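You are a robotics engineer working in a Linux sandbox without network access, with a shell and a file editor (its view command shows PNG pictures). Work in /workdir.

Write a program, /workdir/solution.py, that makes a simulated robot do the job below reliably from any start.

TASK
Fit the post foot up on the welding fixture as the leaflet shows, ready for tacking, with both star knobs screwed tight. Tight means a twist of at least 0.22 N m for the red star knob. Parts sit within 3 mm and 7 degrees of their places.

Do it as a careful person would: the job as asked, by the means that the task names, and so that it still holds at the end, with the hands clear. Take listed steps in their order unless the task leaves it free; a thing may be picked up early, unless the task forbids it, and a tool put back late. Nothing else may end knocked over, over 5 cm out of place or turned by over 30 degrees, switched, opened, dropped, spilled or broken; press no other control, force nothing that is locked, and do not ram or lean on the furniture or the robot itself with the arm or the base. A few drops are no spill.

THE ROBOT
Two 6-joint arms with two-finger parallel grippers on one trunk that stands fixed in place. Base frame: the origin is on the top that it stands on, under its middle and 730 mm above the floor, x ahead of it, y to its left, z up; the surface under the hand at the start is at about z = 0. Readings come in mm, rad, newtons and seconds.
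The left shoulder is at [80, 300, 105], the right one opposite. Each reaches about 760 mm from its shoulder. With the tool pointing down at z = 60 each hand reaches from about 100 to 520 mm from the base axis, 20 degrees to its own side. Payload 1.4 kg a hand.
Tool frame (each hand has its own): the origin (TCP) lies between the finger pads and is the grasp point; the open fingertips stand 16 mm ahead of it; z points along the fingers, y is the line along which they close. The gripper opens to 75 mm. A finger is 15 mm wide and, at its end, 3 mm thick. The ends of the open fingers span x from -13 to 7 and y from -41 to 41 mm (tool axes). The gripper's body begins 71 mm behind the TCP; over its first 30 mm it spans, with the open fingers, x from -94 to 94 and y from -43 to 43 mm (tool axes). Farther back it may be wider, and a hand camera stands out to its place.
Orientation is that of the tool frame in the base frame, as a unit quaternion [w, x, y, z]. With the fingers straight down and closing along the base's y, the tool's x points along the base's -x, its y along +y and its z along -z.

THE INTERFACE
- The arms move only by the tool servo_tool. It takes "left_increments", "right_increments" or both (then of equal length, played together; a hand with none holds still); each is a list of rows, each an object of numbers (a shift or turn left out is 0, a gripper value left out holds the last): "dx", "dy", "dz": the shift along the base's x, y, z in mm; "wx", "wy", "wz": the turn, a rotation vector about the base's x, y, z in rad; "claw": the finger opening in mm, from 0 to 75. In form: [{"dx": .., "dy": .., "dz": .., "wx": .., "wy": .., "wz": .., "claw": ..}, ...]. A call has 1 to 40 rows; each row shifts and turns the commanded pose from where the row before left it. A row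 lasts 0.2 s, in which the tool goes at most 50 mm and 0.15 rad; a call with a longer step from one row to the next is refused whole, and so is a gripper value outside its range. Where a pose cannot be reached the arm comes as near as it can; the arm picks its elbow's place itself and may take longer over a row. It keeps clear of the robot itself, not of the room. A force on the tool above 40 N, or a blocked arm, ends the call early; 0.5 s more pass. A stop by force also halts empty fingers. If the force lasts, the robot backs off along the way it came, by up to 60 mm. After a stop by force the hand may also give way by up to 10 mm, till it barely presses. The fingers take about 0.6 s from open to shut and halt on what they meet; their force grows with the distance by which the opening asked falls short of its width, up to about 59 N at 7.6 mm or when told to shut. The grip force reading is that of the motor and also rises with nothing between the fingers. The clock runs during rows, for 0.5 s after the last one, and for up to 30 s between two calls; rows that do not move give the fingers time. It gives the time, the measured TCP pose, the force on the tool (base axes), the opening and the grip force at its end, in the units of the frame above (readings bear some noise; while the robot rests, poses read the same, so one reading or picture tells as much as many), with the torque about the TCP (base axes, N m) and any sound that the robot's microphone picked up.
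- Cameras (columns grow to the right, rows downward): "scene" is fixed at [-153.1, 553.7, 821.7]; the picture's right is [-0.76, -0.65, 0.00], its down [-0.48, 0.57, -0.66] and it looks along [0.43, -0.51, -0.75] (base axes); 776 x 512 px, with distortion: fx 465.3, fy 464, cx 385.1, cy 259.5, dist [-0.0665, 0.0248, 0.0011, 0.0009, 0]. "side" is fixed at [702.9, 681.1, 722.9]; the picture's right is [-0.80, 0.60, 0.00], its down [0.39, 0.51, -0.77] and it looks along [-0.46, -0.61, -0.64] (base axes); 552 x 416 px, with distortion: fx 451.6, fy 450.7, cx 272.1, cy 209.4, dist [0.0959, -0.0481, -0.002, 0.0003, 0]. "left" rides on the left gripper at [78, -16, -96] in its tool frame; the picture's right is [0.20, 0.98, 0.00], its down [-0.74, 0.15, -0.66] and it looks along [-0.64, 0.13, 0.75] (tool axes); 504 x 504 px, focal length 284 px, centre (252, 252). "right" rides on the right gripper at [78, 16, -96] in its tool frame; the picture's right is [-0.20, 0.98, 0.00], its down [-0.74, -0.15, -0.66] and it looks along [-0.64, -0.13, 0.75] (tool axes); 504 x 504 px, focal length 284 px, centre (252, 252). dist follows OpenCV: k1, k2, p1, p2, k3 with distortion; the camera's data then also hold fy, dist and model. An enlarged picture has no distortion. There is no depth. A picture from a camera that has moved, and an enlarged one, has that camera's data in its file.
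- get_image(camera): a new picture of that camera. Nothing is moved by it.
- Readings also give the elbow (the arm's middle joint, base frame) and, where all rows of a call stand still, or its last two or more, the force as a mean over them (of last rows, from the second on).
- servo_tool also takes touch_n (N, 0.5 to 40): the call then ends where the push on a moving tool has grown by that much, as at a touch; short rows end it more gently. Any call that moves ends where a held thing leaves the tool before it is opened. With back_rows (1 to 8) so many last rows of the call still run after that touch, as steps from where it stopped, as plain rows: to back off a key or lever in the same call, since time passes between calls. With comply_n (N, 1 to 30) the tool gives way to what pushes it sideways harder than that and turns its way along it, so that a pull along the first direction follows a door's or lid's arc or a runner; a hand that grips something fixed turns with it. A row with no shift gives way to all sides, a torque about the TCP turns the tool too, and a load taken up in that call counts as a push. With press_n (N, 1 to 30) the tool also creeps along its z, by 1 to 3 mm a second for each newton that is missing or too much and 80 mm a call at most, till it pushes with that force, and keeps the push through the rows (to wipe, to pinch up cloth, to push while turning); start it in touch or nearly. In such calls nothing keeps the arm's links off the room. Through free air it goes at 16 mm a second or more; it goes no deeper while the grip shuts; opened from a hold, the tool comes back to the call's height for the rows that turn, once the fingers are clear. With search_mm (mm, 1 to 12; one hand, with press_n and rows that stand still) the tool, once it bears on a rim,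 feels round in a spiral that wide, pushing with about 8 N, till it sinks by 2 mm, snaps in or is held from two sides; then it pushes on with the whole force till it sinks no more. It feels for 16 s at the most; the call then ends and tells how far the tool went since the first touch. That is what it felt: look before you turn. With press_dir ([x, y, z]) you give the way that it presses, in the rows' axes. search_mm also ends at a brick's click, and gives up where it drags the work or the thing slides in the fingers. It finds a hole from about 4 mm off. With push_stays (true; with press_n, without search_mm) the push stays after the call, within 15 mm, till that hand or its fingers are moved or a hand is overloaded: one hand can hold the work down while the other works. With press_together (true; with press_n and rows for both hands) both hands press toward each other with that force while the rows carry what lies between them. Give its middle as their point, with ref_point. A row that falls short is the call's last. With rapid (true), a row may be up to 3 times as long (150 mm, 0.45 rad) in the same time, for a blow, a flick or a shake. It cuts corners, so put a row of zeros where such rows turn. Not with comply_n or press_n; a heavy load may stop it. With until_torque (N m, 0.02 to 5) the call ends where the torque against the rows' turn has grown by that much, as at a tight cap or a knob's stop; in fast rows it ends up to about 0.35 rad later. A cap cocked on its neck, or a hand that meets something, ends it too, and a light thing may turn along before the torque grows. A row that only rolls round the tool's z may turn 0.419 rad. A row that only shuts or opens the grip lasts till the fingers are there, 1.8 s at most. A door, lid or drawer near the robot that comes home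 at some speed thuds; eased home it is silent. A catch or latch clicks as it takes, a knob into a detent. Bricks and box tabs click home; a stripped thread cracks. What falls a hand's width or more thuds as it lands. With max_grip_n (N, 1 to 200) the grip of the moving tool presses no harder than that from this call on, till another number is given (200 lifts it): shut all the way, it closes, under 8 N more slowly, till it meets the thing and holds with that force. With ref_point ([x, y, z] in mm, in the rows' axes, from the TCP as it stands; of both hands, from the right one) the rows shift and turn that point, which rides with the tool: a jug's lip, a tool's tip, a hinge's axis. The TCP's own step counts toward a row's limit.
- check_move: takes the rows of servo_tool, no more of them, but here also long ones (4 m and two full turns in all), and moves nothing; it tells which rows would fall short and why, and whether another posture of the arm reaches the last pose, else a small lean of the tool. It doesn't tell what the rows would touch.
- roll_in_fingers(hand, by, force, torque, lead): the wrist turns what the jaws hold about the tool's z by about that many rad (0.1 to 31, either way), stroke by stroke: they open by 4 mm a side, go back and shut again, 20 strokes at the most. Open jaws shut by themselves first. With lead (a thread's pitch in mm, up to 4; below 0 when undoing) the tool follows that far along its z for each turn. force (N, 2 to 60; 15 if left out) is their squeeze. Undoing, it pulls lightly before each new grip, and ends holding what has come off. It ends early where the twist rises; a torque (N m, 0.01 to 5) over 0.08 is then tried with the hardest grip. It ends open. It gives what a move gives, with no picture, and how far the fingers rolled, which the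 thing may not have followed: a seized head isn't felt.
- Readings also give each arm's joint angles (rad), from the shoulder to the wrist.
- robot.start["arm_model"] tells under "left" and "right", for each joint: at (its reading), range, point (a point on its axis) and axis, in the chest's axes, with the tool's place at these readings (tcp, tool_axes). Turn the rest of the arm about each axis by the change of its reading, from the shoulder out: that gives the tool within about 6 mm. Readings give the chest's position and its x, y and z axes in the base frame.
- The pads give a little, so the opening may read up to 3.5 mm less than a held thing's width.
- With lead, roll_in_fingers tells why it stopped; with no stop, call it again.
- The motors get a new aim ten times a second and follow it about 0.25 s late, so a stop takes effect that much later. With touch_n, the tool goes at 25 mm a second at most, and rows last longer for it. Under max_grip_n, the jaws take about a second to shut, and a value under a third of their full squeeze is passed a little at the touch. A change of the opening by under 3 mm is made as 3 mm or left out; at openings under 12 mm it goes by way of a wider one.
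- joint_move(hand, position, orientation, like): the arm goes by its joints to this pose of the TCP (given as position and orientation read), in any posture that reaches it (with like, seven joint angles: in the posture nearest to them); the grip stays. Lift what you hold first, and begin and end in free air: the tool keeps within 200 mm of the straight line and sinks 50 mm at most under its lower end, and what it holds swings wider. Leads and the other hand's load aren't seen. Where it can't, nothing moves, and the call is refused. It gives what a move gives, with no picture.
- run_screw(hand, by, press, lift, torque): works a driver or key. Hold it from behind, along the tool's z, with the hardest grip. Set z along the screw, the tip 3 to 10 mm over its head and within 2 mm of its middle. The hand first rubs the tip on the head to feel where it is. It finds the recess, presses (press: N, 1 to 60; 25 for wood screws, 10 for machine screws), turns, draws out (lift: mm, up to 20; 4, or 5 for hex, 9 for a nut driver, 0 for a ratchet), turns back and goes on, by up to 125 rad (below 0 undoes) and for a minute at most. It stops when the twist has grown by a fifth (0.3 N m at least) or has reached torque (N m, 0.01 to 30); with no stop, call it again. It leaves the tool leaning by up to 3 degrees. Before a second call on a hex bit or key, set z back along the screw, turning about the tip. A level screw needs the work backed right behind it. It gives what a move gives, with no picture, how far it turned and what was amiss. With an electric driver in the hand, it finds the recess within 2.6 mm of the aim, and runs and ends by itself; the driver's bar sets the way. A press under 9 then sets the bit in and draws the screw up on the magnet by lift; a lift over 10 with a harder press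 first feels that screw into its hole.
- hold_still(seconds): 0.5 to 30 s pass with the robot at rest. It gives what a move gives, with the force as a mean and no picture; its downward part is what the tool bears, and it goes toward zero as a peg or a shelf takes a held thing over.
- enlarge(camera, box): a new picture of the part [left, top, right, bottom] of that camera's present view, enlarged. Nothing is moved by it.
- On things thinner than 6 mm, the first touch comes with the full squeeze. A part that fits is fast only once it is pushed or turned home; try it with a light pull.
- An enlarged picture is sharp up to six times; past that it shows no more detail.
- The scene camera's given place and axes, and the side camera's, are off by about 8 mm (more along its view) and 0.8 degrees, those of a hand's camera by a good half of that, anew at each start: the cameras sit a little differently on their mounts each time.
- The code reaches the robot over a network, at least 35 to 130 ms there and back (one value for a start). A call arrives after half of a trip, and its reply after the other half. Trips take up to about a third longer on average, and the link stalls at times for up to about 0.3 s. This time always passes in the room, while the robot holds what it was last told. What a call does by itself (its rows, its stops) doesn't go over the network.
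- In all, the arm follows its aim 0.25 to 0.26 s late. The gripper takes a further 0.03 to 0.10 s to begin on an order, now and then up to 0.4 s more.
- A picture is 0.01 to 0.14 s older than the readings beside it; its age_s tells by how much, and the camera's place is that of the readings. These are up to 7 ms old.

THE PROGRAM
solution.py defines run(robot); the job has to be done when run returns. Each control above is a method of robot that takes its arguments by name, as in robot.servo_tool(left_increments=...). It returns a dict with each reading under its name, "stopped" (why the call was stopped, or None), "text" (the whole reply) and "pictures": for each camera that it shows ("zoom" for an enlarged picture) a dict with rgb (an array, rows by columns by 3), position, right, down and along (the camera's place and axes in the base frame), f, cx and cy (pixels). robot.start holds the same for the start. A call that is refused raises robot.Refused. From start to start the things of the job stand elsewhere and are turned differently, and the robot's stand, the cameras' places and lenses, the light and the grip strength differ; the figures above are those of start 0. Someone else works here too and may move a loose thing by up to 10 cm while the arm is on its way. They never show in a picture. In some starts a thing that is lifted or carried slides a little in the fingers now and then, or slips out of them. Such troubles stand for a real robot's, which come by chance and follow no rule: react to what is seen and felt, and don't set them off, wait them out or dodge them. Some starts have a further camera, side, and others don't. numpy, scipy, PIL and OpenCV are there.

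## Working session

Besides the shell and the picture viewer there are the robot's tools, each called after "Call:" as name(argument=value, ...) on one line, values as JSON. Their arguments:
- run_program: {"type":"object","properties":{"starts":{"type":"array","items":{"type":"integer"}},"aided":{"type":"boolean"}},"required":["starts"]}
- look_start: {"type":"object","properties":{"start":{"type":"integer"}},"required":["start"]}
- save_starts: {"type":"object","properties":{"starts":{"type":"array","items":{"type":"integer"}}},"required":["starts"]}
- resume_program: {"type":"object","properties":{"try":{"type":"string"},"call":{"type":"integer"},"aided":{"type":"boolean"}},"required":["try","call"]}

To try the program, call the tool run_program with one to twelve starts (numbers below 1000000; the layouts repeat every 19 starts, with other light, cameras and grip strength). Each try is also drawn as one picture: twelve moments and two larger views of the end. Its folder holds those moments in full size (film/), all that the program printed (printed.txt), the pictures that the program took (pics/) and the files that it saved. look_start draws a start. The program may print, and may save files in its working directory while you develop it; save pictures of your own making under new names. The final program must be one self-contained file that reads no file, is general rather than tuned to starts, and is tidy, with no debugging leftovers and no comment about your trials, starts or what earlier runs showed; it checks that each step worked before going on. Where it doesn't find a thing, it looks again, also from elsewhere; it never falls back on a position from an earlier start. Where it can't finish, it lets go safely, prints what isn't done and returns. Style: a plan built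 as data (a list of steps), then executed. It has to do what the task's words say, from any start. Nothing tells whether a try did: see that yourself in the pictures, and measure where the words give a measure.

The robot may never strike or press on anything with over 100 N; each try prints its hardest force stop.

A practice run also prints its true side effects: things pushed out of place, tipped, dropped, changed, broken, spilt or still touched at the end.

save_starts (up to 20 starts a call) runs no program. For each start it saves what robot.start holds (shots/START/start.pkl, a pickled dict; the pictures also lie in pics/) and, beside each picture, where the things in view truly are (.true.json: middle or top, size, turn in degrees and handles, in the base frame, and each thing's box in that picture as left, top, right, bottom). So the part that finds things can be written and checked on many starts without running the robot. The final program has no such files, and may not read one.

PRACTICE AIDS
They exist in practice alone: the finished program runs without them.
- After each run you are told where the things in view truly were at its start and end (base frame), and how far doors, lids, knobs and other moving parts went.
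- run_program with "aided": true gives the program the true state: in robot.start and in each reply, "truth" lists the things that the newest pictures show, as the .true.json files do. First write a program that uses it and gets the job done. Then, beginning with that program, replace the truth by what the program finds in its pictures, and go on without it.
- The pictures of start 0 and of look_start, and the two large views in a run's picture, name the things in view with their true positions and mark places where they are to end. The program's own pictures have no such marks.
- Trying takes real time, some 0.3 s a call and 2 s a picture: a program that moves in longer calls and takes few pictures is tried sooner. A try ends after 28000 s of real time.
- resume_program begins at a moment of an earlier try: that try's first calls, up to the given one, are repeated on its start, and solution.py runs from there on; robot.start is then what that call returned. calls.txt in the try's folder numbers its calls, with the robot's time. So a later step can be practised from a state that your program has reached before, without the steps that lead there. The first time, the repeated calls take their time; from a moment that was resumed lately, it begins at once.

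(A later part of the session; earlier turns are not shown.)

View /workdir/v/a.png

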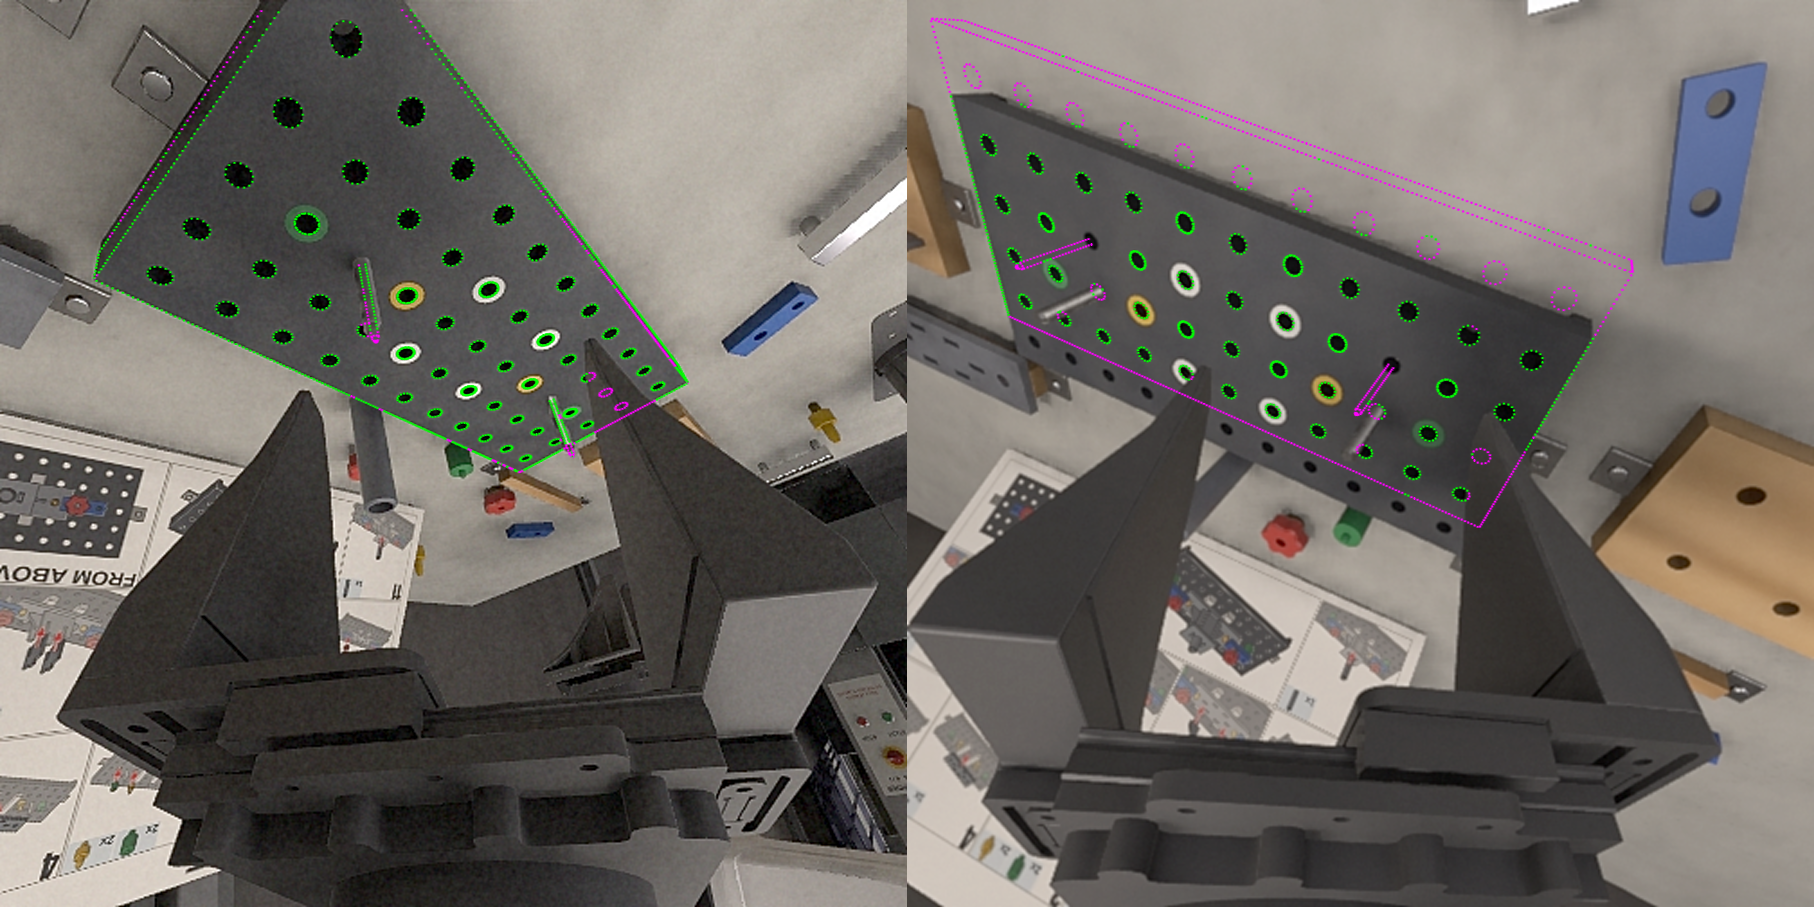

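```bash
cd /workdir; ls; wc -l src/*.py *.py
```

```text
an1.py
build.py
core.py
dbg.py
fitk0.py
kin.py
kin1.py
lib0.py
log0.py
m1.py
mos.py
mv0.py
pics
pnp0.py
poses1.py
runs
sh.py
shots
solution.py
src
start0
v
x1.py
x2.py
  104 src/a_math.py
   53 src/b_kin.py
  116 src/c_shape.py
  225 src/e_vision.py
   14 an1.py
    6 build.py
  498 core.py
   47 dbg.py
   35 fitk0.py
   39 kin.py
   25 kin1.py
   28 lib0.py
   11 log0.py
   22 m1.py
   12 mos.py
   35 mv0.py
   56 pnp0.py
    1 poses1.py
   14 sh.py
  498 solution.py
   38 x1.py
   41 x2.py
 1918 total
```

```bash
cd /workdir; cat src/a_math.py src/b_kin.py
```

```text
"""Fits the post foot up on the welding fixture with two arms, guided by the cameras."""
import itertools
import math

import cv2
import numpy as np
from scipy.spatial import ConvexHull

cv2.setNumThreads(1)

# ---------------------------------------------------------------- poses (mm, rad; 4 x 4 matrices)

EX, EY, EZ = np.eye(3)
DEG = math.pi / 180


def unit(v):
    v = np.asarray(v, float)
    return v / np.maximum(np.linalg.norm(v, axis=-1, keepdims=True), 1e-12)


def norm(v):
    return float(np.linalg.norm(v))


def rot(vector):
    return cv2.Rodrigues(np.asarray(vector, float).reshape(3, 1))[0]


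def rotvec(R):
    axis = np.array([R[2, 1] - R[1, 2], R[0, 2] - R[2, 0], R[1, 0] - R[0, 1]]) / 2
    sine, cosine = norm(axis), (np.trace(R) - 1) / 2
    if sine < 1e-6:
        return axis if cosine > 0 else cv2.Rodrigues(np.ascontiguousarray(R))[0].ravel()
    return axis / sine * math.atan2(sine, cosine)


def pose(p=(0, 0, 0), R=None):
    T = np.eye(4)
    T[:3, 3] = p
    if R is not None:
        T[:3, :3] = R
    return T


def shift(x=0., y=0., z=0.):
    return pose((x, y, z))


def turn(axis, degrees):
    return pose(R=rot(np.asarray(axis, float) * degrees * DEG))


def inv(T):
    return pose(-T[:3, :3].T @ T[:3, 3], T[:3, :3].T)


def apply(T, points):
    return np.asarray(points) @ T[:3, :3].T + T[:3, 3]


def nudge(T, d):
    """T shifted by d[:3] and turned by d[3:] about its own origin, in the outer frame's axes."""
    return pose(T[:3, 3] + d[:3], rot(d[3:]) @ T[:3, :3])


def gap(A, B):
    """The nudge that takes pose A to pose B."""
    return np.r_[B[:3, 3] - A[:3, 3], rotvec(B[:3, :3] @ A[:3, :3].T)]


def align(a, b):
    """The least rotation that takes direction a to direction b."""
    axis = np.cross(a, b)
    if norm(axis) < 1e-9 and np.dot(a, b) < 0:
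        return rot(unit(np.cross(a, EX if abs(a[0]) < .9 else EY)) * math.pi)
    return rot(unit(axis) * math.atan2(norm(axis), np.dot(a, b)))


def orthonormal(M):
    u, _, vt = np.linalg.svd(M)
    return u @ vt


def from_quaternion(q):
    v = np.asarray(q[1:], float)
    return rot(unit(v) * 2 * math.atan2(norm(v), q[0]))


def cross(a, b):
    a, b = np.asarray(a), np.asarray(b)
    return np.stack([a[..., 1] * b[..., 2] - a[..., 2] * b[..., 1], a[..., 2] * b[..., 0] - a[..., 0] * b[..., 2],
                     a[..., 0] * b[..., 1] - a[..., 1] * b[..., 0]], -1)


def dot(a, b):
    return np.einsum("...i,...i->...", a, b)


def wrap(angle):
    return (angle + math.pi) % (2 * math.pi) - math.pi


DOWN = turn(EY, 180)


# ---------------------------------------------------------------- arm kinematics

SIDE = {"left": 1, "right": -1}
LINKS = np.array([[0, 0, 0], [20.4, 0, 105], [0, 0, 264], [-60, 0, 244.6], [0, 0, 74], [0, 0, 0], [44, 0, 166.2]])
AXES = np.array([EZ, EY, EY, EY, EX, EZ])
LOW = np.array([-2.55, -1.536, .42, -1.536, -1.536, -2.059])
HIGH = np.array([2.55, 2.059, 3.054, 1.536, 1.536, 2.059])


def shoulder(hand):
    return np.array([60., 300. * SIDE[hand], 0.])


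def chain(hand, q):
    """Tool pose, and a point on each joint's axis with that axis."""
    p, R = shoulder(hand), np.eye(3)
    points, axes = [], []
    for link, axis, angle in zip(LINKS, AXES, q):
        p = p + R @ link
        points.append(p)
        axes.append(R @ axis)
        R = R @ rot(axis * angle)
    return pose(p + R @ LINKS[6], R), np.array(points), np.array(axes)


def forward(hand, q):
    return chain(hand, q)[0]


def joints(hand, T):
    """Joint angles for one tool pose or a stack of them; not a number where it is too far away."""
    R = T[..., :3, :3]
    w = T[..., :3, 3] - R @ LINKS[6] - shoulder(hand)
    yaw = np.arctan2(w[..., 1], w[..., 0])
    c, s = np.cos(yaw)[..., None], np.sin(yaw)[..., None]
    out, across = c * R[..., 0, :] + s * R[..., 1, :], c * R[..., 1, :] - s * R[..., 0, :]
    pitch = (np.arctan2(out[..., 2], R[..., 2, 2]) + 1) % (2 * math.pi) - 1
    r = np.hypot(w[..., 0], w[..., 1]) - LINKS[1, 0] - LINKS[4, 2] * np.sin(pitch)
    z = w[..., 2] - LINKS[1, 2] - LINKS[4, 2] * np.cos(pitch)
    upper, fore = LINKS[2, 2], norm(LINKS[3])
    with np.errstate(invalid="ignore"):
        bend = np.arccos((r * r + z * z - upper ** 2 - fore ** 2) / (2 * upper * fore))
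    lift = np.arctan2(r, z) - np.arctan2(fore * np.sin(bend), upper + fore * np.cos(bend))
    elbow = bend - math.atan2(LINKS[3, 0], LINKS[3, 2])
    return np.stack([yaw, lift, elbow, pitch - lift - elbow, -np.arcsin(np.clip(across[..., 2], -1, 1)),
                     np.arctan2(across[..., 0], across[..., 1])], -1)


def slack(q):
    """How far the joints are from their nearest stop; below zero out of reach."""
    return np.nan_to_num(np.minimum(q - LOW, HIGH - q), nan=-1.).min(-1)
```

```bash
cd /workdir; cat src/c_shape.py src/e_vision.py
```

```text
# ---------------------------------------------------------------- solid models

def rectangle(width, depth, x=0., y=0.):
    return np.array([[-1, -1], [1, -1], [1, 1], [-1, 1]]) * [width / 2, depth / 2] + [x, y]


def circle(radius, x=0., y=0., sides=24):
    a = (np.arange(sides) + .5) * 2 * math.pi / sides
    return np.c_[x + radius * np.cos(a), y + radius * np.sin(a)]


def mirrored(half):
    """An anticlockwise outline from its right half, listed from the bottom up."""
    half = np.array(half, float)
    return np.r_[half, half[::-1] * [-1, 1]]


class Shape:
    """A rigid thing: points along its edges to match with pictures, convex pieces for hiding and collision."""

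    def __init__(self, spacing=1.5):
        self.spacing, self.lines, self.cones, self.pieces = spacing, [], [], []

    def line(self, a, b, face_a, face_b):
        count = max(1, int(norm(b - a) / self.spacing + .37))
        points = a + np.outer((np.arange(count) + .5) / count, b - a)
        self.lines.append(np.c_[points, np.tile(np.r_[(b - a) / count, face_a, face_b], (count, 1))])

    def rim(self, outline, z, up, frame=np.eye(4), hole=False):
        points, R = apply(frame, np.c_[outline, np.full(len(outline), z)]), frame[:3, :3]
        for a, b in zip(points, np.roll(points, -1, 0)):
            self.line(a, b, R[:, 2] * up, unit(cross(b - a, R[:, 2])) * (-1 if hole else 1))

    def piece(self, outline, z0, z1, frame=np.eye(4)):
        self.pieces.append(apply(frame, [(x, y, z) for x, y in outline for z in (z0, z1)]))

    def prism(self, outline, z0, z1, holes=(), pieces=None, frame=np.eye(4)):
        for z, up in ((z0, -1), (z1, 1)):
            self.rim(outline, z, up, frame)
            for hole in holes:
                self.rim(hole, z, up, frame, hole=True)
        sides = unit(np.roll(outline, -1, 0) - outline)
        outward = np.c_[sides[:, 1], -sides[:, 0], np.zeros(len(sides))] @ frame[:3, :3].T
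        for i, (x, y) in enumerate(outline):
            if sides[i - 1, 0] * sides[i, 1] - sides[i - 1, 1] * sides[i, 0] > .45:
                self.line(*apply(frame, [(x, y, z0), (x, y, z1)]), outward[i - 1], outward[i])
        for part in [outline] if pieces is None else pieces:
            self.piece(part, z0, z1, frame)
        return self

    def lathe(self, profile, x=0., y=0.):
        """A convex turned piece; its profile is (radius, z) from the bottom up."""
        profile = np.array(profile, float)
        steps = np.diff(np.r_[[[0, profile[0, 1]]], profile, [[0, profile[-1, 1]]]], axis=0)
        faces = unit(np.c_[steps[:, 1], -steps[:, 0]])
        for (r, z), below, above in zip(profile, faces, faces[1:]):
            count = max(8, int(2 * math.pi * r / self.spacing + .37))
            out = np.c_[circle(1, sides=count), np.zeros(count)]
            self.lines.append(np.c_[out * r + [x, y, z], cross(EZ, out) * 2 * math.pi * r / count,
                                    out * below[0] + EZ * below[1], out * above[0] + EZ * above[1]])
        self.cones += [(x, y, *a, *b) for a, b in zip(profile, profile[1:])]
        self.pieces.append(np.array([(u, v, z) for r, z in profile for u, v in circle(r, x, y, 12)]))
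        return self

    def finish(self):
        self.samples = np.concatenate(self.lines) if self.lines else np.zeros((0, 12))
        hulls = [np.unique(ConvexHull(p).equations.round(4), axis=0) for p in self.pieces]
        self.planes = np.concatenate(hulls)
        self.starts = np.cumsum([0] + [len(h) for h in hulls[:-1]])
        self.corners = np.concatenate(self.pieces)
        self.low, self.high = self.corners.min(0), self.corners.max(0)
        self.middle = (self.low + self.high) / 2
        self.radius = np.linalg.norm(self.corners - self.middle, axis=1).max()
        return self

    def edges(self, eye):
        """Edge points facing the eye: place, step along the edge, outward direction, and whether on the outline."""
        P, step, a, b = np.split(self.samples, 4, axis=1)
        sight = unit(eye - P)
        fa, fb = dot(a, sight), dot(b, sight)
        seen = np.maximum(fa, fb) > .03
        rows = [np.c_[P, step, unit(a + b), np.minimum(fa, fb) < .03][seen]]
        for x, y, r0, z0, r1, z1 in self.cones:
            toward, slope = eye[:2] - [x, y], (r1 - r0) / (z1 - z0)
            cosine = (r0 + slope * (eye[2] - z0)) / max(norm(toward), 1e-6)
            if abs(cosine) < 1:
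                count = max(1, int((z1 - z0) / self.spacing + .37))
                for angle in math.atan2(toward[1], toward[0]) + math.acos(cosine) * np.array([1, -1]):
                    out = np.array([math.cos(angle), math.sin(angle), 0])
                    along = (out * (r1 - r0) + EZ * (z1 - z0)) / count
                    points = out * r0 + [x, y, z0] + np.outer(np.arange(count) + .5, along)
                    rows.append(np.c_[points, np.tile(np.r_[along, unit(out - EZ * slope), 1], (count, 1))])
        return np.concatenate(rows)

    def distance(self, points):
        """About how far the points are outside; below zero inside."""
        heights = points @ self.planes[:, :3].T + self.planes[:, 3]
        return np.maximum.reduceat(heights, self.starts, axis=-1).min(-1)

    def hides(self, points, eye, margin=0.):
        """Which points the eye cannot see for this shape, grown by the margin."""
        ray = points - eye
        t = np.clip(ray @ (self.middle - eye) / dot(ray, ray), 0, 1)
        near = np.linalg.norm(eye + ray * t[:, None] - self.middle, axis=1) < self.radius + 2 * margin + 1
        hidden = np.zeros(len(points), bool)
        if near.any():
            start = (points[near] @ self.planes[:, :3].T + self.planes[:, 3] - margin).astype(np.float32)
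            end = (self.planes[:, :3] @ eye + self.planes[:, 3] - margin).astype(np.float32)
            t = start / (start - end + 1e-9)
            enter = np.where(start > 0, np.where(end > 0, 2, t), 0)
            leave = np.where((end > 0) & (start <= 0), t, 1)
            hidden[near] = (np.maximum.reduceat(enter, self.starts, axis=1)
                            < np.minimum.reduceat(leave, self.starts, axis=1)).any(1)
        return hidden


# ---------------------------------------------------------------- pictures and model fitting

def sample(image, uv):
    """The image's values at pixel places of any shape."""
    flat = uv.reshape(-1, 2).astype(np.float32)
    count = len(flat)
    grid = np.zeros((count // 1024 + 1, 1024, 2), np.float32)
    grid.reshape(-1, 2)[:count] = flat
    values = cv2.remap(image, grid, None, cv2.INTER_LINEAR, borderMode=cv2.BORDER_CONSTANT, borderValue=0)
    return values.reshape(-1, *image.shape[2:])[:count].reshape(uv.shape[:-1] + image.shape[2:])


class View:
    """One picture with its lens, the camera's pose T, and the things in the way as (shape, pose, margin)."""

    def __init__(self, picture):
        self.rgb, self.f = np.ascontiguousarray(picture["rgb"], np.uint8), float(picture["f"])
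        self.centre = np.array([picture["cx"], picture["cy"]], float) - .5
        if "dist" in picture:
            lens = np.array([[self.f, 0, self.centre[0]], [0, picture.get("fy", self.f), self.centre[1]], [0, 0, 1]])
            even = np.array([[self.f, 0, self.centre[0]], [0, self.f, self.centre[1]], [0, 0, 1]])
            self.rgb = cv2.undistort(self.rgb, lens, np.array(picture["dist"], float), None, even)
        axes = np.array([picture["right"], picture["down"], picture["along"]], float).T
        self.told = pose(picture["position"], orthonormal(axes))
        self.T, self.size, self.blockers, self.cache = self.told, np.array(self.rgb.shape[1::-1]), [], {}

    @property
    def eye(self):
        return self.T[:3, 3]

    def pixels(self, points):
        local = (points - self.eye) @ self.T[:3, :3]
        return local[..., :2] / np.maximum(local[..., 2:], 1e-3) * self.f + self.centre

    def rays(self, uv):
        flat = (np.asarray(uv, float) - self.centre) / self.f
        return unit(np.concatenate([flat, np.ones_like(flat[..., :1])], -1) @ self.T[:3, :3].T)

    def on_level(self, uv, z):
        rays = self.rays(uv)
        return self.eye + rays * (z - self.eye[2]) / np.minimum(rays[..., 2:], -1e-3)

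    def scale(self, point):
        """Pixels to the millimetre at this point."""
        return self.f / max((point - self.eye) @ self.T[:3, 2], 1.)

    def covers(self, points, border=3):
        uv = self.pixels(points)
        return ((uv > border) & (uv < self.size - 1 - border)).all(-1)

    def sees(self, points, blockers=None):
        seen = self.covers(points)
        for shape, T, margin in self.blockers if blockers is None else blockers:
            if seen.any():
                back = inv(T)
                seen[seen] = ~shape.hides(apply(back, points[seen]), apply(back, self.eye), margin)
        return seen

    def slopes(self):
        """Gradients of brightness and two colour differences, in units of the least that counts as an edge."""
        if "slopes" not in self.cache:
            tone = cv2.LUT(self.rgb, (255 * ((np.arange(256) + 6) / 261) ** .7).astype(np.float32))
            mix = np.array([[.33, .34, .33], [.45, -.45, 0], [.25, .25, -.5]], np.float32)
            tone = cv2.GaussianBlur(cv2.transform(tone, mix), (0, 0), .9)
            gx, gy = cv2.Sobel(tone, -1, 1, 0, scale=.125), cv2.Sobel(tone, -1, 0, 1, scale=.125)
            floor = max(.9, 3.2 * float(np.percentile(np.linalg.norm(gx[::3, ::3], axis=2), 40)))
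            self.cache["slopes"] = gx / floor, gy / floor
        return self.cache["slopes"]

    def grain(self, blur):
        """Each pixel's edge direction as a doubled angle, about 1 long on a clear edge, smeared by blur."""
        key = ("grain", round(2 * math.log2(max(blur, .7))))
        if key not in self.cache:
            gx, gy = self.slopes()
            xx, yy, xy = dot(gx, gx), dot(gy, gy), dot(gx, gy)
            energy = xx + yy
            around = cv2.GaussianBlur(energy, (0, 0), 2)
            field = np.dstack([xx - yy, 2 * xy]) / (.5 * energy + .7 * around + 1.2)[..., None]
            sigma = 2 ** (key[1] / 2)
            self.cache[key] = cv2.GaussianBlur(field, (0, 0), sigma) * math.hypot(1, sigma / 1.6)
        return self.cache[key]

    def peaks(self, uv, normals, reach):
        """Edges across each normal within reach pixels: their offsets, and weights from 0 to 1."""
        steps = np.arange(-math.ceil(reach) - 1, math.ceil(reach) + 1.5)
        places = uv[:, None] + normals[:, None] * steps[:, None]
        gx, gy = (sample(g, places) for g in self.slopes())
        nx, ny = normals[:, 0, None, None], normals[:, 1, None, None]
        across, along = np.linalg.norm(gx * nx + gy * ny, axis=2), np.linalg.norm(gx * ny - gy * nx, axis=2)
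        before, here, after = across[:, :-2], across[:, 1:-1], across[:, 2:]
        strength = np.maximum(here - 1.3 * along[:, 1:-1], 0) * (here >= before) * (here > after)
        offsets = steps[1:-1] + np.clip(.5 * (before - after) / np.minimum(before - 2 * here + after, -1e-6), -.5, .5)
        return offsets, strength ** 2 / (strength ** 2 + 1.) * (strength > .35)


class Outline:
    """The edges of a group of shapes that one view shows, in the frame of the pose T that carries the group."""

    def __init__(self, view, group, T, most=700):
        self.view, rows = view, []
        for shape, place in group:
            whole = T @ place
            edges = shape.edges(apply(inv(whole), view.eye))
            edges = edges[view.covers(apply(whole, edges[:, :3]))]
            R = place[:3, :3].T
            rows.append(np.c_[apply(place, edges[:, :3]), edges[:, 3:6] @ R, edges[:, 6:9] @ R, edges[:, 9]])
        rows = np.concatenate(rows)
        stride = len(rows) // (2 * most) + 1
        rows = rows[::stride]
        own = [(shape, T @ place, 0.) for shape, place in group]
        rows = rows[view.sees(apply(T, rows[:, :3] + .35 * rows[:, 6:9]), own + view.blockers)]
        self.points, self.steps, self.outward, self.outer = rows[:, :3], rows[:, 3:6], rows[:, 6:9], rows[:, 9] > 0
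        self.stride = stride

    def project(self, T):
        """Pixel places, normals and lengths of the edge points."""
        uv = self.view.pixels(apply(T, self.points))
        along = (self.view.pixels(apply(T, self.points + .1 * self.steps)) - uv) * 10
        length = np.linalg.norm(along, axis=1) + 1e-9
        return uv, np.c_[along[:, 1], -along[:, 0]] / length[:, None], np.minimum(length * self.stride, 15)

    def jacobian(self, T, normals):
        """How far each point moves along its normal for a nudge of T."""
        view, points = self.view, apply(T, self.points)
        local = (points - view.eye) @ view.T[:3, :3]
        push = np.c_[normals, -dot(normals, local[:, :2]) / local[:, 2]] * view.f / local[:, 2:] @ view.T[:3, :3].T
        return np.c_[push, cross(points - T[:3, 3], push)]

    def scores(self, T, nudges, blur):
        """How well the edges lie on the picture's for each of many nudges of T."""
        if not len(self.points):
            return np.zeros(len(nudges))
        uv, normals, length = self.project(T)
        pick = slice(None, None, len(uv) // 160 + 1)
        arms = self.points[pick] @ T[:3, :3].T
        swing = cross(nudges[:, None, 3:], arms)
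        moved = arms + T[:3, 3] + nudges[:, None, :3] + swing + .5 * cross(nudges[:, None, 3:], swing)
        field = sample(self.view.grain(blur), self.view.pixels(moved))
        nx, ny = normals[pick].T
        agreement = np.clip(field[..., 0] * (nx * nx - ny * ny) + field[..., 1] * 2 * nx * ny, -.3, 1)
        weight = length[pick] * np.where(self.outer[pick], 1, .7)
        return agreement @ weight / weight.sum()


class Fit:
    """A fitted pose T, the share of its edges found, their length in pixels, and the information on the pose."""

    def __init__(self, T, share=0., length=0., information=np.zeros((6, 6))):
        self.T, self.share, self.length, self.information = T, share, length, information


def spread(shift_mm, turn_degrees, R=np.eye(3)):
    """The covariance of a nudge, from its deviations along and about the axes R."""
    deviations = np.r_[np.ones(3) * shift_mm, np.ones(3) * turn_degrees * DEG]
    axes = np.kron(np.eye(2), R)
    return axes @ np.diag(deviations ** 2) @ axes.T


def refine(views, group, T, expected, covariance, reaches=(5, 3)):
    """Pull the pose T of a group of shapes onto the views' edges, held toward the expected pose."""
    prior, fit = np.linalg.inv(covariance), Fit(T)
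    for round_, reach in enumerate(reaches):
        last = round_ == len(reaches) - 1
        found = []
        for view in views:
            outline = Outline(view, group, T)
            if len(outline.points):
                uv, normals, length = outline.project(T)
                found.append((outline.jacobian(T, normals), length, *view.peaks(uv, normals, reach),
                              np.where(outline.outer, 1, .6)))
        if not found:
            return Fit(T)
        J, length, offsets, weights, worth = (np.concatenate(x) for x in zip(*found))
        d, pull = np.zeros(6), gap(T, expected)
        for width in np.geomspace(reach / 2, .7 if last else reach / 4, 6):
            miss = offsets - (J @ d)[:, None]
            likely = weights * np.exp(-.5 * (miss / width) ** 2)
            weight = likely.sum(1) / (likely.sum(1) + .25) * length / 30 / max(.45, width / 2) ** 2
            mean = (likely * miss).sum(1) / (likely.sum(1) + 1e-9)
            information = J.T @ (J * weight[:, None])
            d = d + np.linalg.solve(information + prior, J.T @ (weight * mean) + prior @ (pull - d))
        T = nudge(T, d)
        hit = (weights * np.exp(-.5 * ((offsets - (J @ d)[:, None]) / 1.2) ** 2)).max(1)
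        fit = Fit(T, float(hit @ (length * worth) / (length @ worth)), float(hit @ length), information)
    return fit


def surprise(T, expected, covariance):
    """The squared number of deviations by which T is off the expected pose."""
    d = gap(expected, T)
    return float(d @ np.linalg.solve(covariance, d))


NOISE = np.clip(np.random.default_rng(1).normal(size=(1500, 6)), -2.5, 2.5)


def locate(views, group, expected, covariance, tries=3):
    """Search round the expected pose as far as the covariance allows, then refine; the best fit."""
    outlines = [o for o in (Outline(view, group, expected) for view in views) if len(o.points) > 5]
    if not outlines:
        return Fit(expected)
    root = np.linalg.cholesky(covariance)
    motion = np.concatenate([o.jacobian(expected, o.project(expected)[1]) for o in outlines]) @ root
    _, sizes, modes = np.linalg.svd(motion / math.sqrt(len(motion)), full_matrices=False)
    seeds = [np.zeros(6)]
    if sizes[0] > 1.2:
        blur = max(1., np.prod(np.maximum(sizes[:3], 1)) ** (1 / 3) / 3.2)
        cloud = NOISE * 1.15 * np.where(sizes > .6 * blur, 1, 0)
        score = sum(o.scores(expected, cloud @ modes @ root.T, blur) for o in outlines) / len(outlines)
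        score = score - .004 * dot(cloud, cloud)
        seeds = []
        for _ in range(tries):
            best = cloud[np.argmax(score)]
            score = np.where(np.linalg.norm((cloud - best) * sizes, axis=1) < 1.6 * blur, -9, score)
            width = blur
            while width > 1.5:
                near = best + NOISE[:300] * np.minimum(width / np.maximum(sizes, 1e-6), .7) * .8
                width /= 2
                rating = sum(o.scores(expected, near @ modes @ root.T, width) for o in outlines) / len(outlines)
                best = near[np.argmax(rating - .004 * dot(near, near))]
            seeds.append(best @ modes @ root.T)
    fits = [refine(views, group, nudge(expected, seed), expected, covariance) for seed in seeds]
    return max(fits, key=lambda fit: fit.share - .004 * surprise(fit.T, expected, covariance))
```

```bash
cd /workdir; cat build.py log0.py sh.py dbg.py m1.py; ls runs
```

```text
import glob,sys
def build(extra=(),out='solution.py',upto='z'):
    fs=[f for f in sorted(glob.glob('src/*.py')) if f[4]<=upto]
    open(out,'w').write(''.join(open(f).read() for f in fs+list(extra)))
if __name__=='__main__':
    build(sys.argv[2:],upto=sys.argv[1]); build(out='core.py')
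import pickle
class Logger:
    def __init__(s,robot):
        s._r=robot; s.start=robot.start; s.Refused=robot.Refused; s.log=[('start',{},robot.start)]
    def __getattr__(s,n):
        f=getattr(s._r,n)
        def g(**k):
            r=f(**k); s.log.append((n,k,r)); return r
        return g
    def save(s):
        pickle.dump(s.log,open('log.pkl','wb'))
import pickle,cv2,numpy as np,glob,sys
def last(): return sorted(glob.glob('runs/*'))[-1]
def pics(run):
    L=pickle.load(open(run+'/log.pkl','rb'))
    return [(i,k,list(r['pictures'].values())[0]) for i,(n,k,r) in enumerate(L) if n in('get_image','enlarge')],L
def sheet(ims,cols,name='v/a.png',gamma=1.,scale=1.,labels=None):
    H=max(i.shape[0] for i in ims);W=max(i.shape[1] for i in ims); rows=-(-len(ims)//cols)
    M=np.zeros((rows*H,cols*W,3),np.uint8)
    for k,i in enumerate(ims):
        i=(255*(i/255.)**gamma).astype(np.uint8) if gamma!=1 else i.copy()
        if labels: cv2.putText(i,str(labels[k]),(4,16),0,.5,(255,255,0),1,cv2.LINE_AA)
        M[k//cols*H:k//cols*H+i.shape[0],k%cols*W:k%cols*W+i.shape[1]]=i
    if scale!=1: M=cv2.resize(M,None,fx=scale,fy=scale,interpolation=cv2.INTER_AREA if scale<1 else cv2.INTER_CUBIC)
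    cv2.imwrite(name,M[:,:,::-1])
from core import *
from sh import *
np.set_printoptions(linewidth=200,suppress=True)
def draw(view,items,scale=1.,gamma=.7,crop=None):
    im=(255*(view.rgb/255.)**gamma).astype(np.uint8)
    if scale!=1: im=cv2.resize(im,None,fx=scale,fy=scale,interpolation=cv2.INTER_CUBIC)
    allp=[]
    for it in items:
        g,T=it[:2]; g=[(g,np.eye(4))] if isinstance(g,Shape) else g
        o=Outline(view,g,T,5000)
        if not len(o.points): continue
        uv,n,l=o.project(T); off,w=view.peaks(uv,n,2); hit=(w*np.exp(-.5*(off/1.2)**2)).max(1); allp.append(uv)
        for p,h in zip((uv+.5)*scale-.5,hit): cv2.circle(im,tuple(int(x) for x in np.round(p*16)),9,(it[2] if len(it)>2 else (0,255,0)) if h>.4 else (255,0,255),-1,cv2.LINE_AA,4)
    if crop and allp:
        p=np.concatenate(allp); c=(p.min(0)+p.max(0))/2*scale
        im=cv2.getRectSubPix(im,(crop,crop),tuple(float(int(x))+.5 for x in c))
    return im
def fmt(d): return str(np.r_[d[:3],np.degrees(d[3:])].round(2))
def fitdims(make,dims,free,obs,rounds=(4,3,2,2),sd=1.5):
    """obs: list of (view,T,cov). Fits named dims and each pose."""
    dims=dict(dims); Ts=[o[1] for o in obs]; d0=dict(dims)
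    for reach in rounds:
        sh=make(**dims); var=[make(**{**dims,k:dims[k]+1e-3}) for k in free]
        n=len(free); N=n+6*len(obs); rows=[]
        for i,(v,T0,cov) in enumerate(obs):
            T=Ts[i]; eye=apply(inv(T),v.eye); E=sh.edges(eye)
            keep=v.sees(apply(T,E[:,:3]+.35*E[:,6:9]),[(sh,T,0.)]+v.blockers)
            o=Outline.__new__(Outline); o.view=v;o.points=E[keep,:3];o.steps=E[keep,3:6];o.stride=1
            uv,nr,l=o.project(T); J=np.zeros((len(uv),N)); J[:,n+6*i:n+6*i+6]=o.jacobian(T,nr)
            for k,s2 in enumerate(var):
                E2=s2.edges(eye)
                if len(E2)==len(E): J[:,k]=dot(v.pixels(apply(T,E2[keep,:3]))-uv,nr)/1e-3
            rows.append((J,l,*v.peaks(uv,nr,reach)))
        J,l,off,w=(np.concatenate(x) for x in zip(*rows))
        P=np.zeros((N,N));pull=np.zeros(N);P[:n,:n]=np.eye(n)/sd**2; pull[:n]=[d0[k]-dims[k] for k in free]
        for i,(v,T0,cov) in enumerate(obs):
            s=slice(n+6*i,n+6*i+6);P[s,s]=np.linalg.inv(cov);pull[s]=gap(Ts[i],T0)
        d=np.zeros(N)
        for width in np.geomspace(reach/2,max(.7,reach/4),6):
            miss=off-(J@d)[:,None]; lk=w*np.exp(-.5*(miss/width)**2)
            wt=lk.sum(1)/(lk.sum(1)+.25)*l/30/.25; mean=(lk*miss).sum(1)/(lk.sum(1)+1e-9)
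            H=J.T@(J*wt[:,None])+P; d+=np.linalg.solve(H,J.T@(wt*mean)+P@(pull-d))
        for k,name in enumerate(free): dims[name]+=d[k]
        Ts=[nudge(T,d[n+6*i:n+6*i+6]) for i,T in enumerate(Ts)]
    s=np.sqrt(np.diag(np.linalg.inv(H)))
    print(' '.join(f'{k}={dims[k]:.2f}({s[i]:.2f})' for i,k in enumerate(free)))
    return dims,Ts
from dbg import *
import time
def fixture(W=150,L=330,h=24,t=12,rh=4.4,ro=8.7,rs=3.9,hs=50,ct=1.):
    s=Shape(2.)
    s.prism(rectangle(W,L),-t,0)
    for i in range(-2,3):
        for j in range(-5,6):
            if i==0 and abs(j)==3: s.lathe([(rs,0),(rs,hs-2),(rs-ct,hs)],0,j*30); continue
            s.rim(circle(rh/.997,i*30,j*30,14),0,1,hole=True)
            if (abs(i),abs(j)) in((0,2),(0,4),(1,1)): s.rim(circle(ro/.998,i*30,j*30,24),0,1,hole=True)
    return s.finish()
if __name__=='__main__':
    obs=[];sh=fixture()
    P,L=pics('runs/007_start19'); D=pickle.load(open('runs/007_start19/pnp.pkl','rb'))
    for (i,k,p),d in list(zip(P,D))[::2]:
        if abs(d['r'][1]-8.7)>.4 or d['n']<600: continue
        v=View(p); v.T=pose(d['t'],d['R']); t=time.time()
        f=locate([v],[(sh,np.eye(4))],shift(300,-60,20),spread(3,1.5)); 
        if len(obs)<4: print(round(time.time()-t,2),round(f.share,2),fmt(gap(shift(300,-60,20),f.T)))
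        obs.append((v,f.T,spread(5,3)))
    dims,Ts=fitdims(fixture,dict(W=150,L=330,h=24,t=12,rh=4.4,ro=8.7,rs=3.9,hs=50,ct=1.),['W','L','t','rh','ro','rs','hs'],obs,rounds=(9,7,5,4,3,2,2),sd=5)
    sheet([draw(obs[i][0],[(fixture(**dims),Ts[i])],1.8) for i in (0,len(obs)-3)],2)
002_start0
003_start0
004_start0
005_start0
006_start0
007_start0
007_start19
008_start0
009_start0
010_start5
011_start5
012_start5
```

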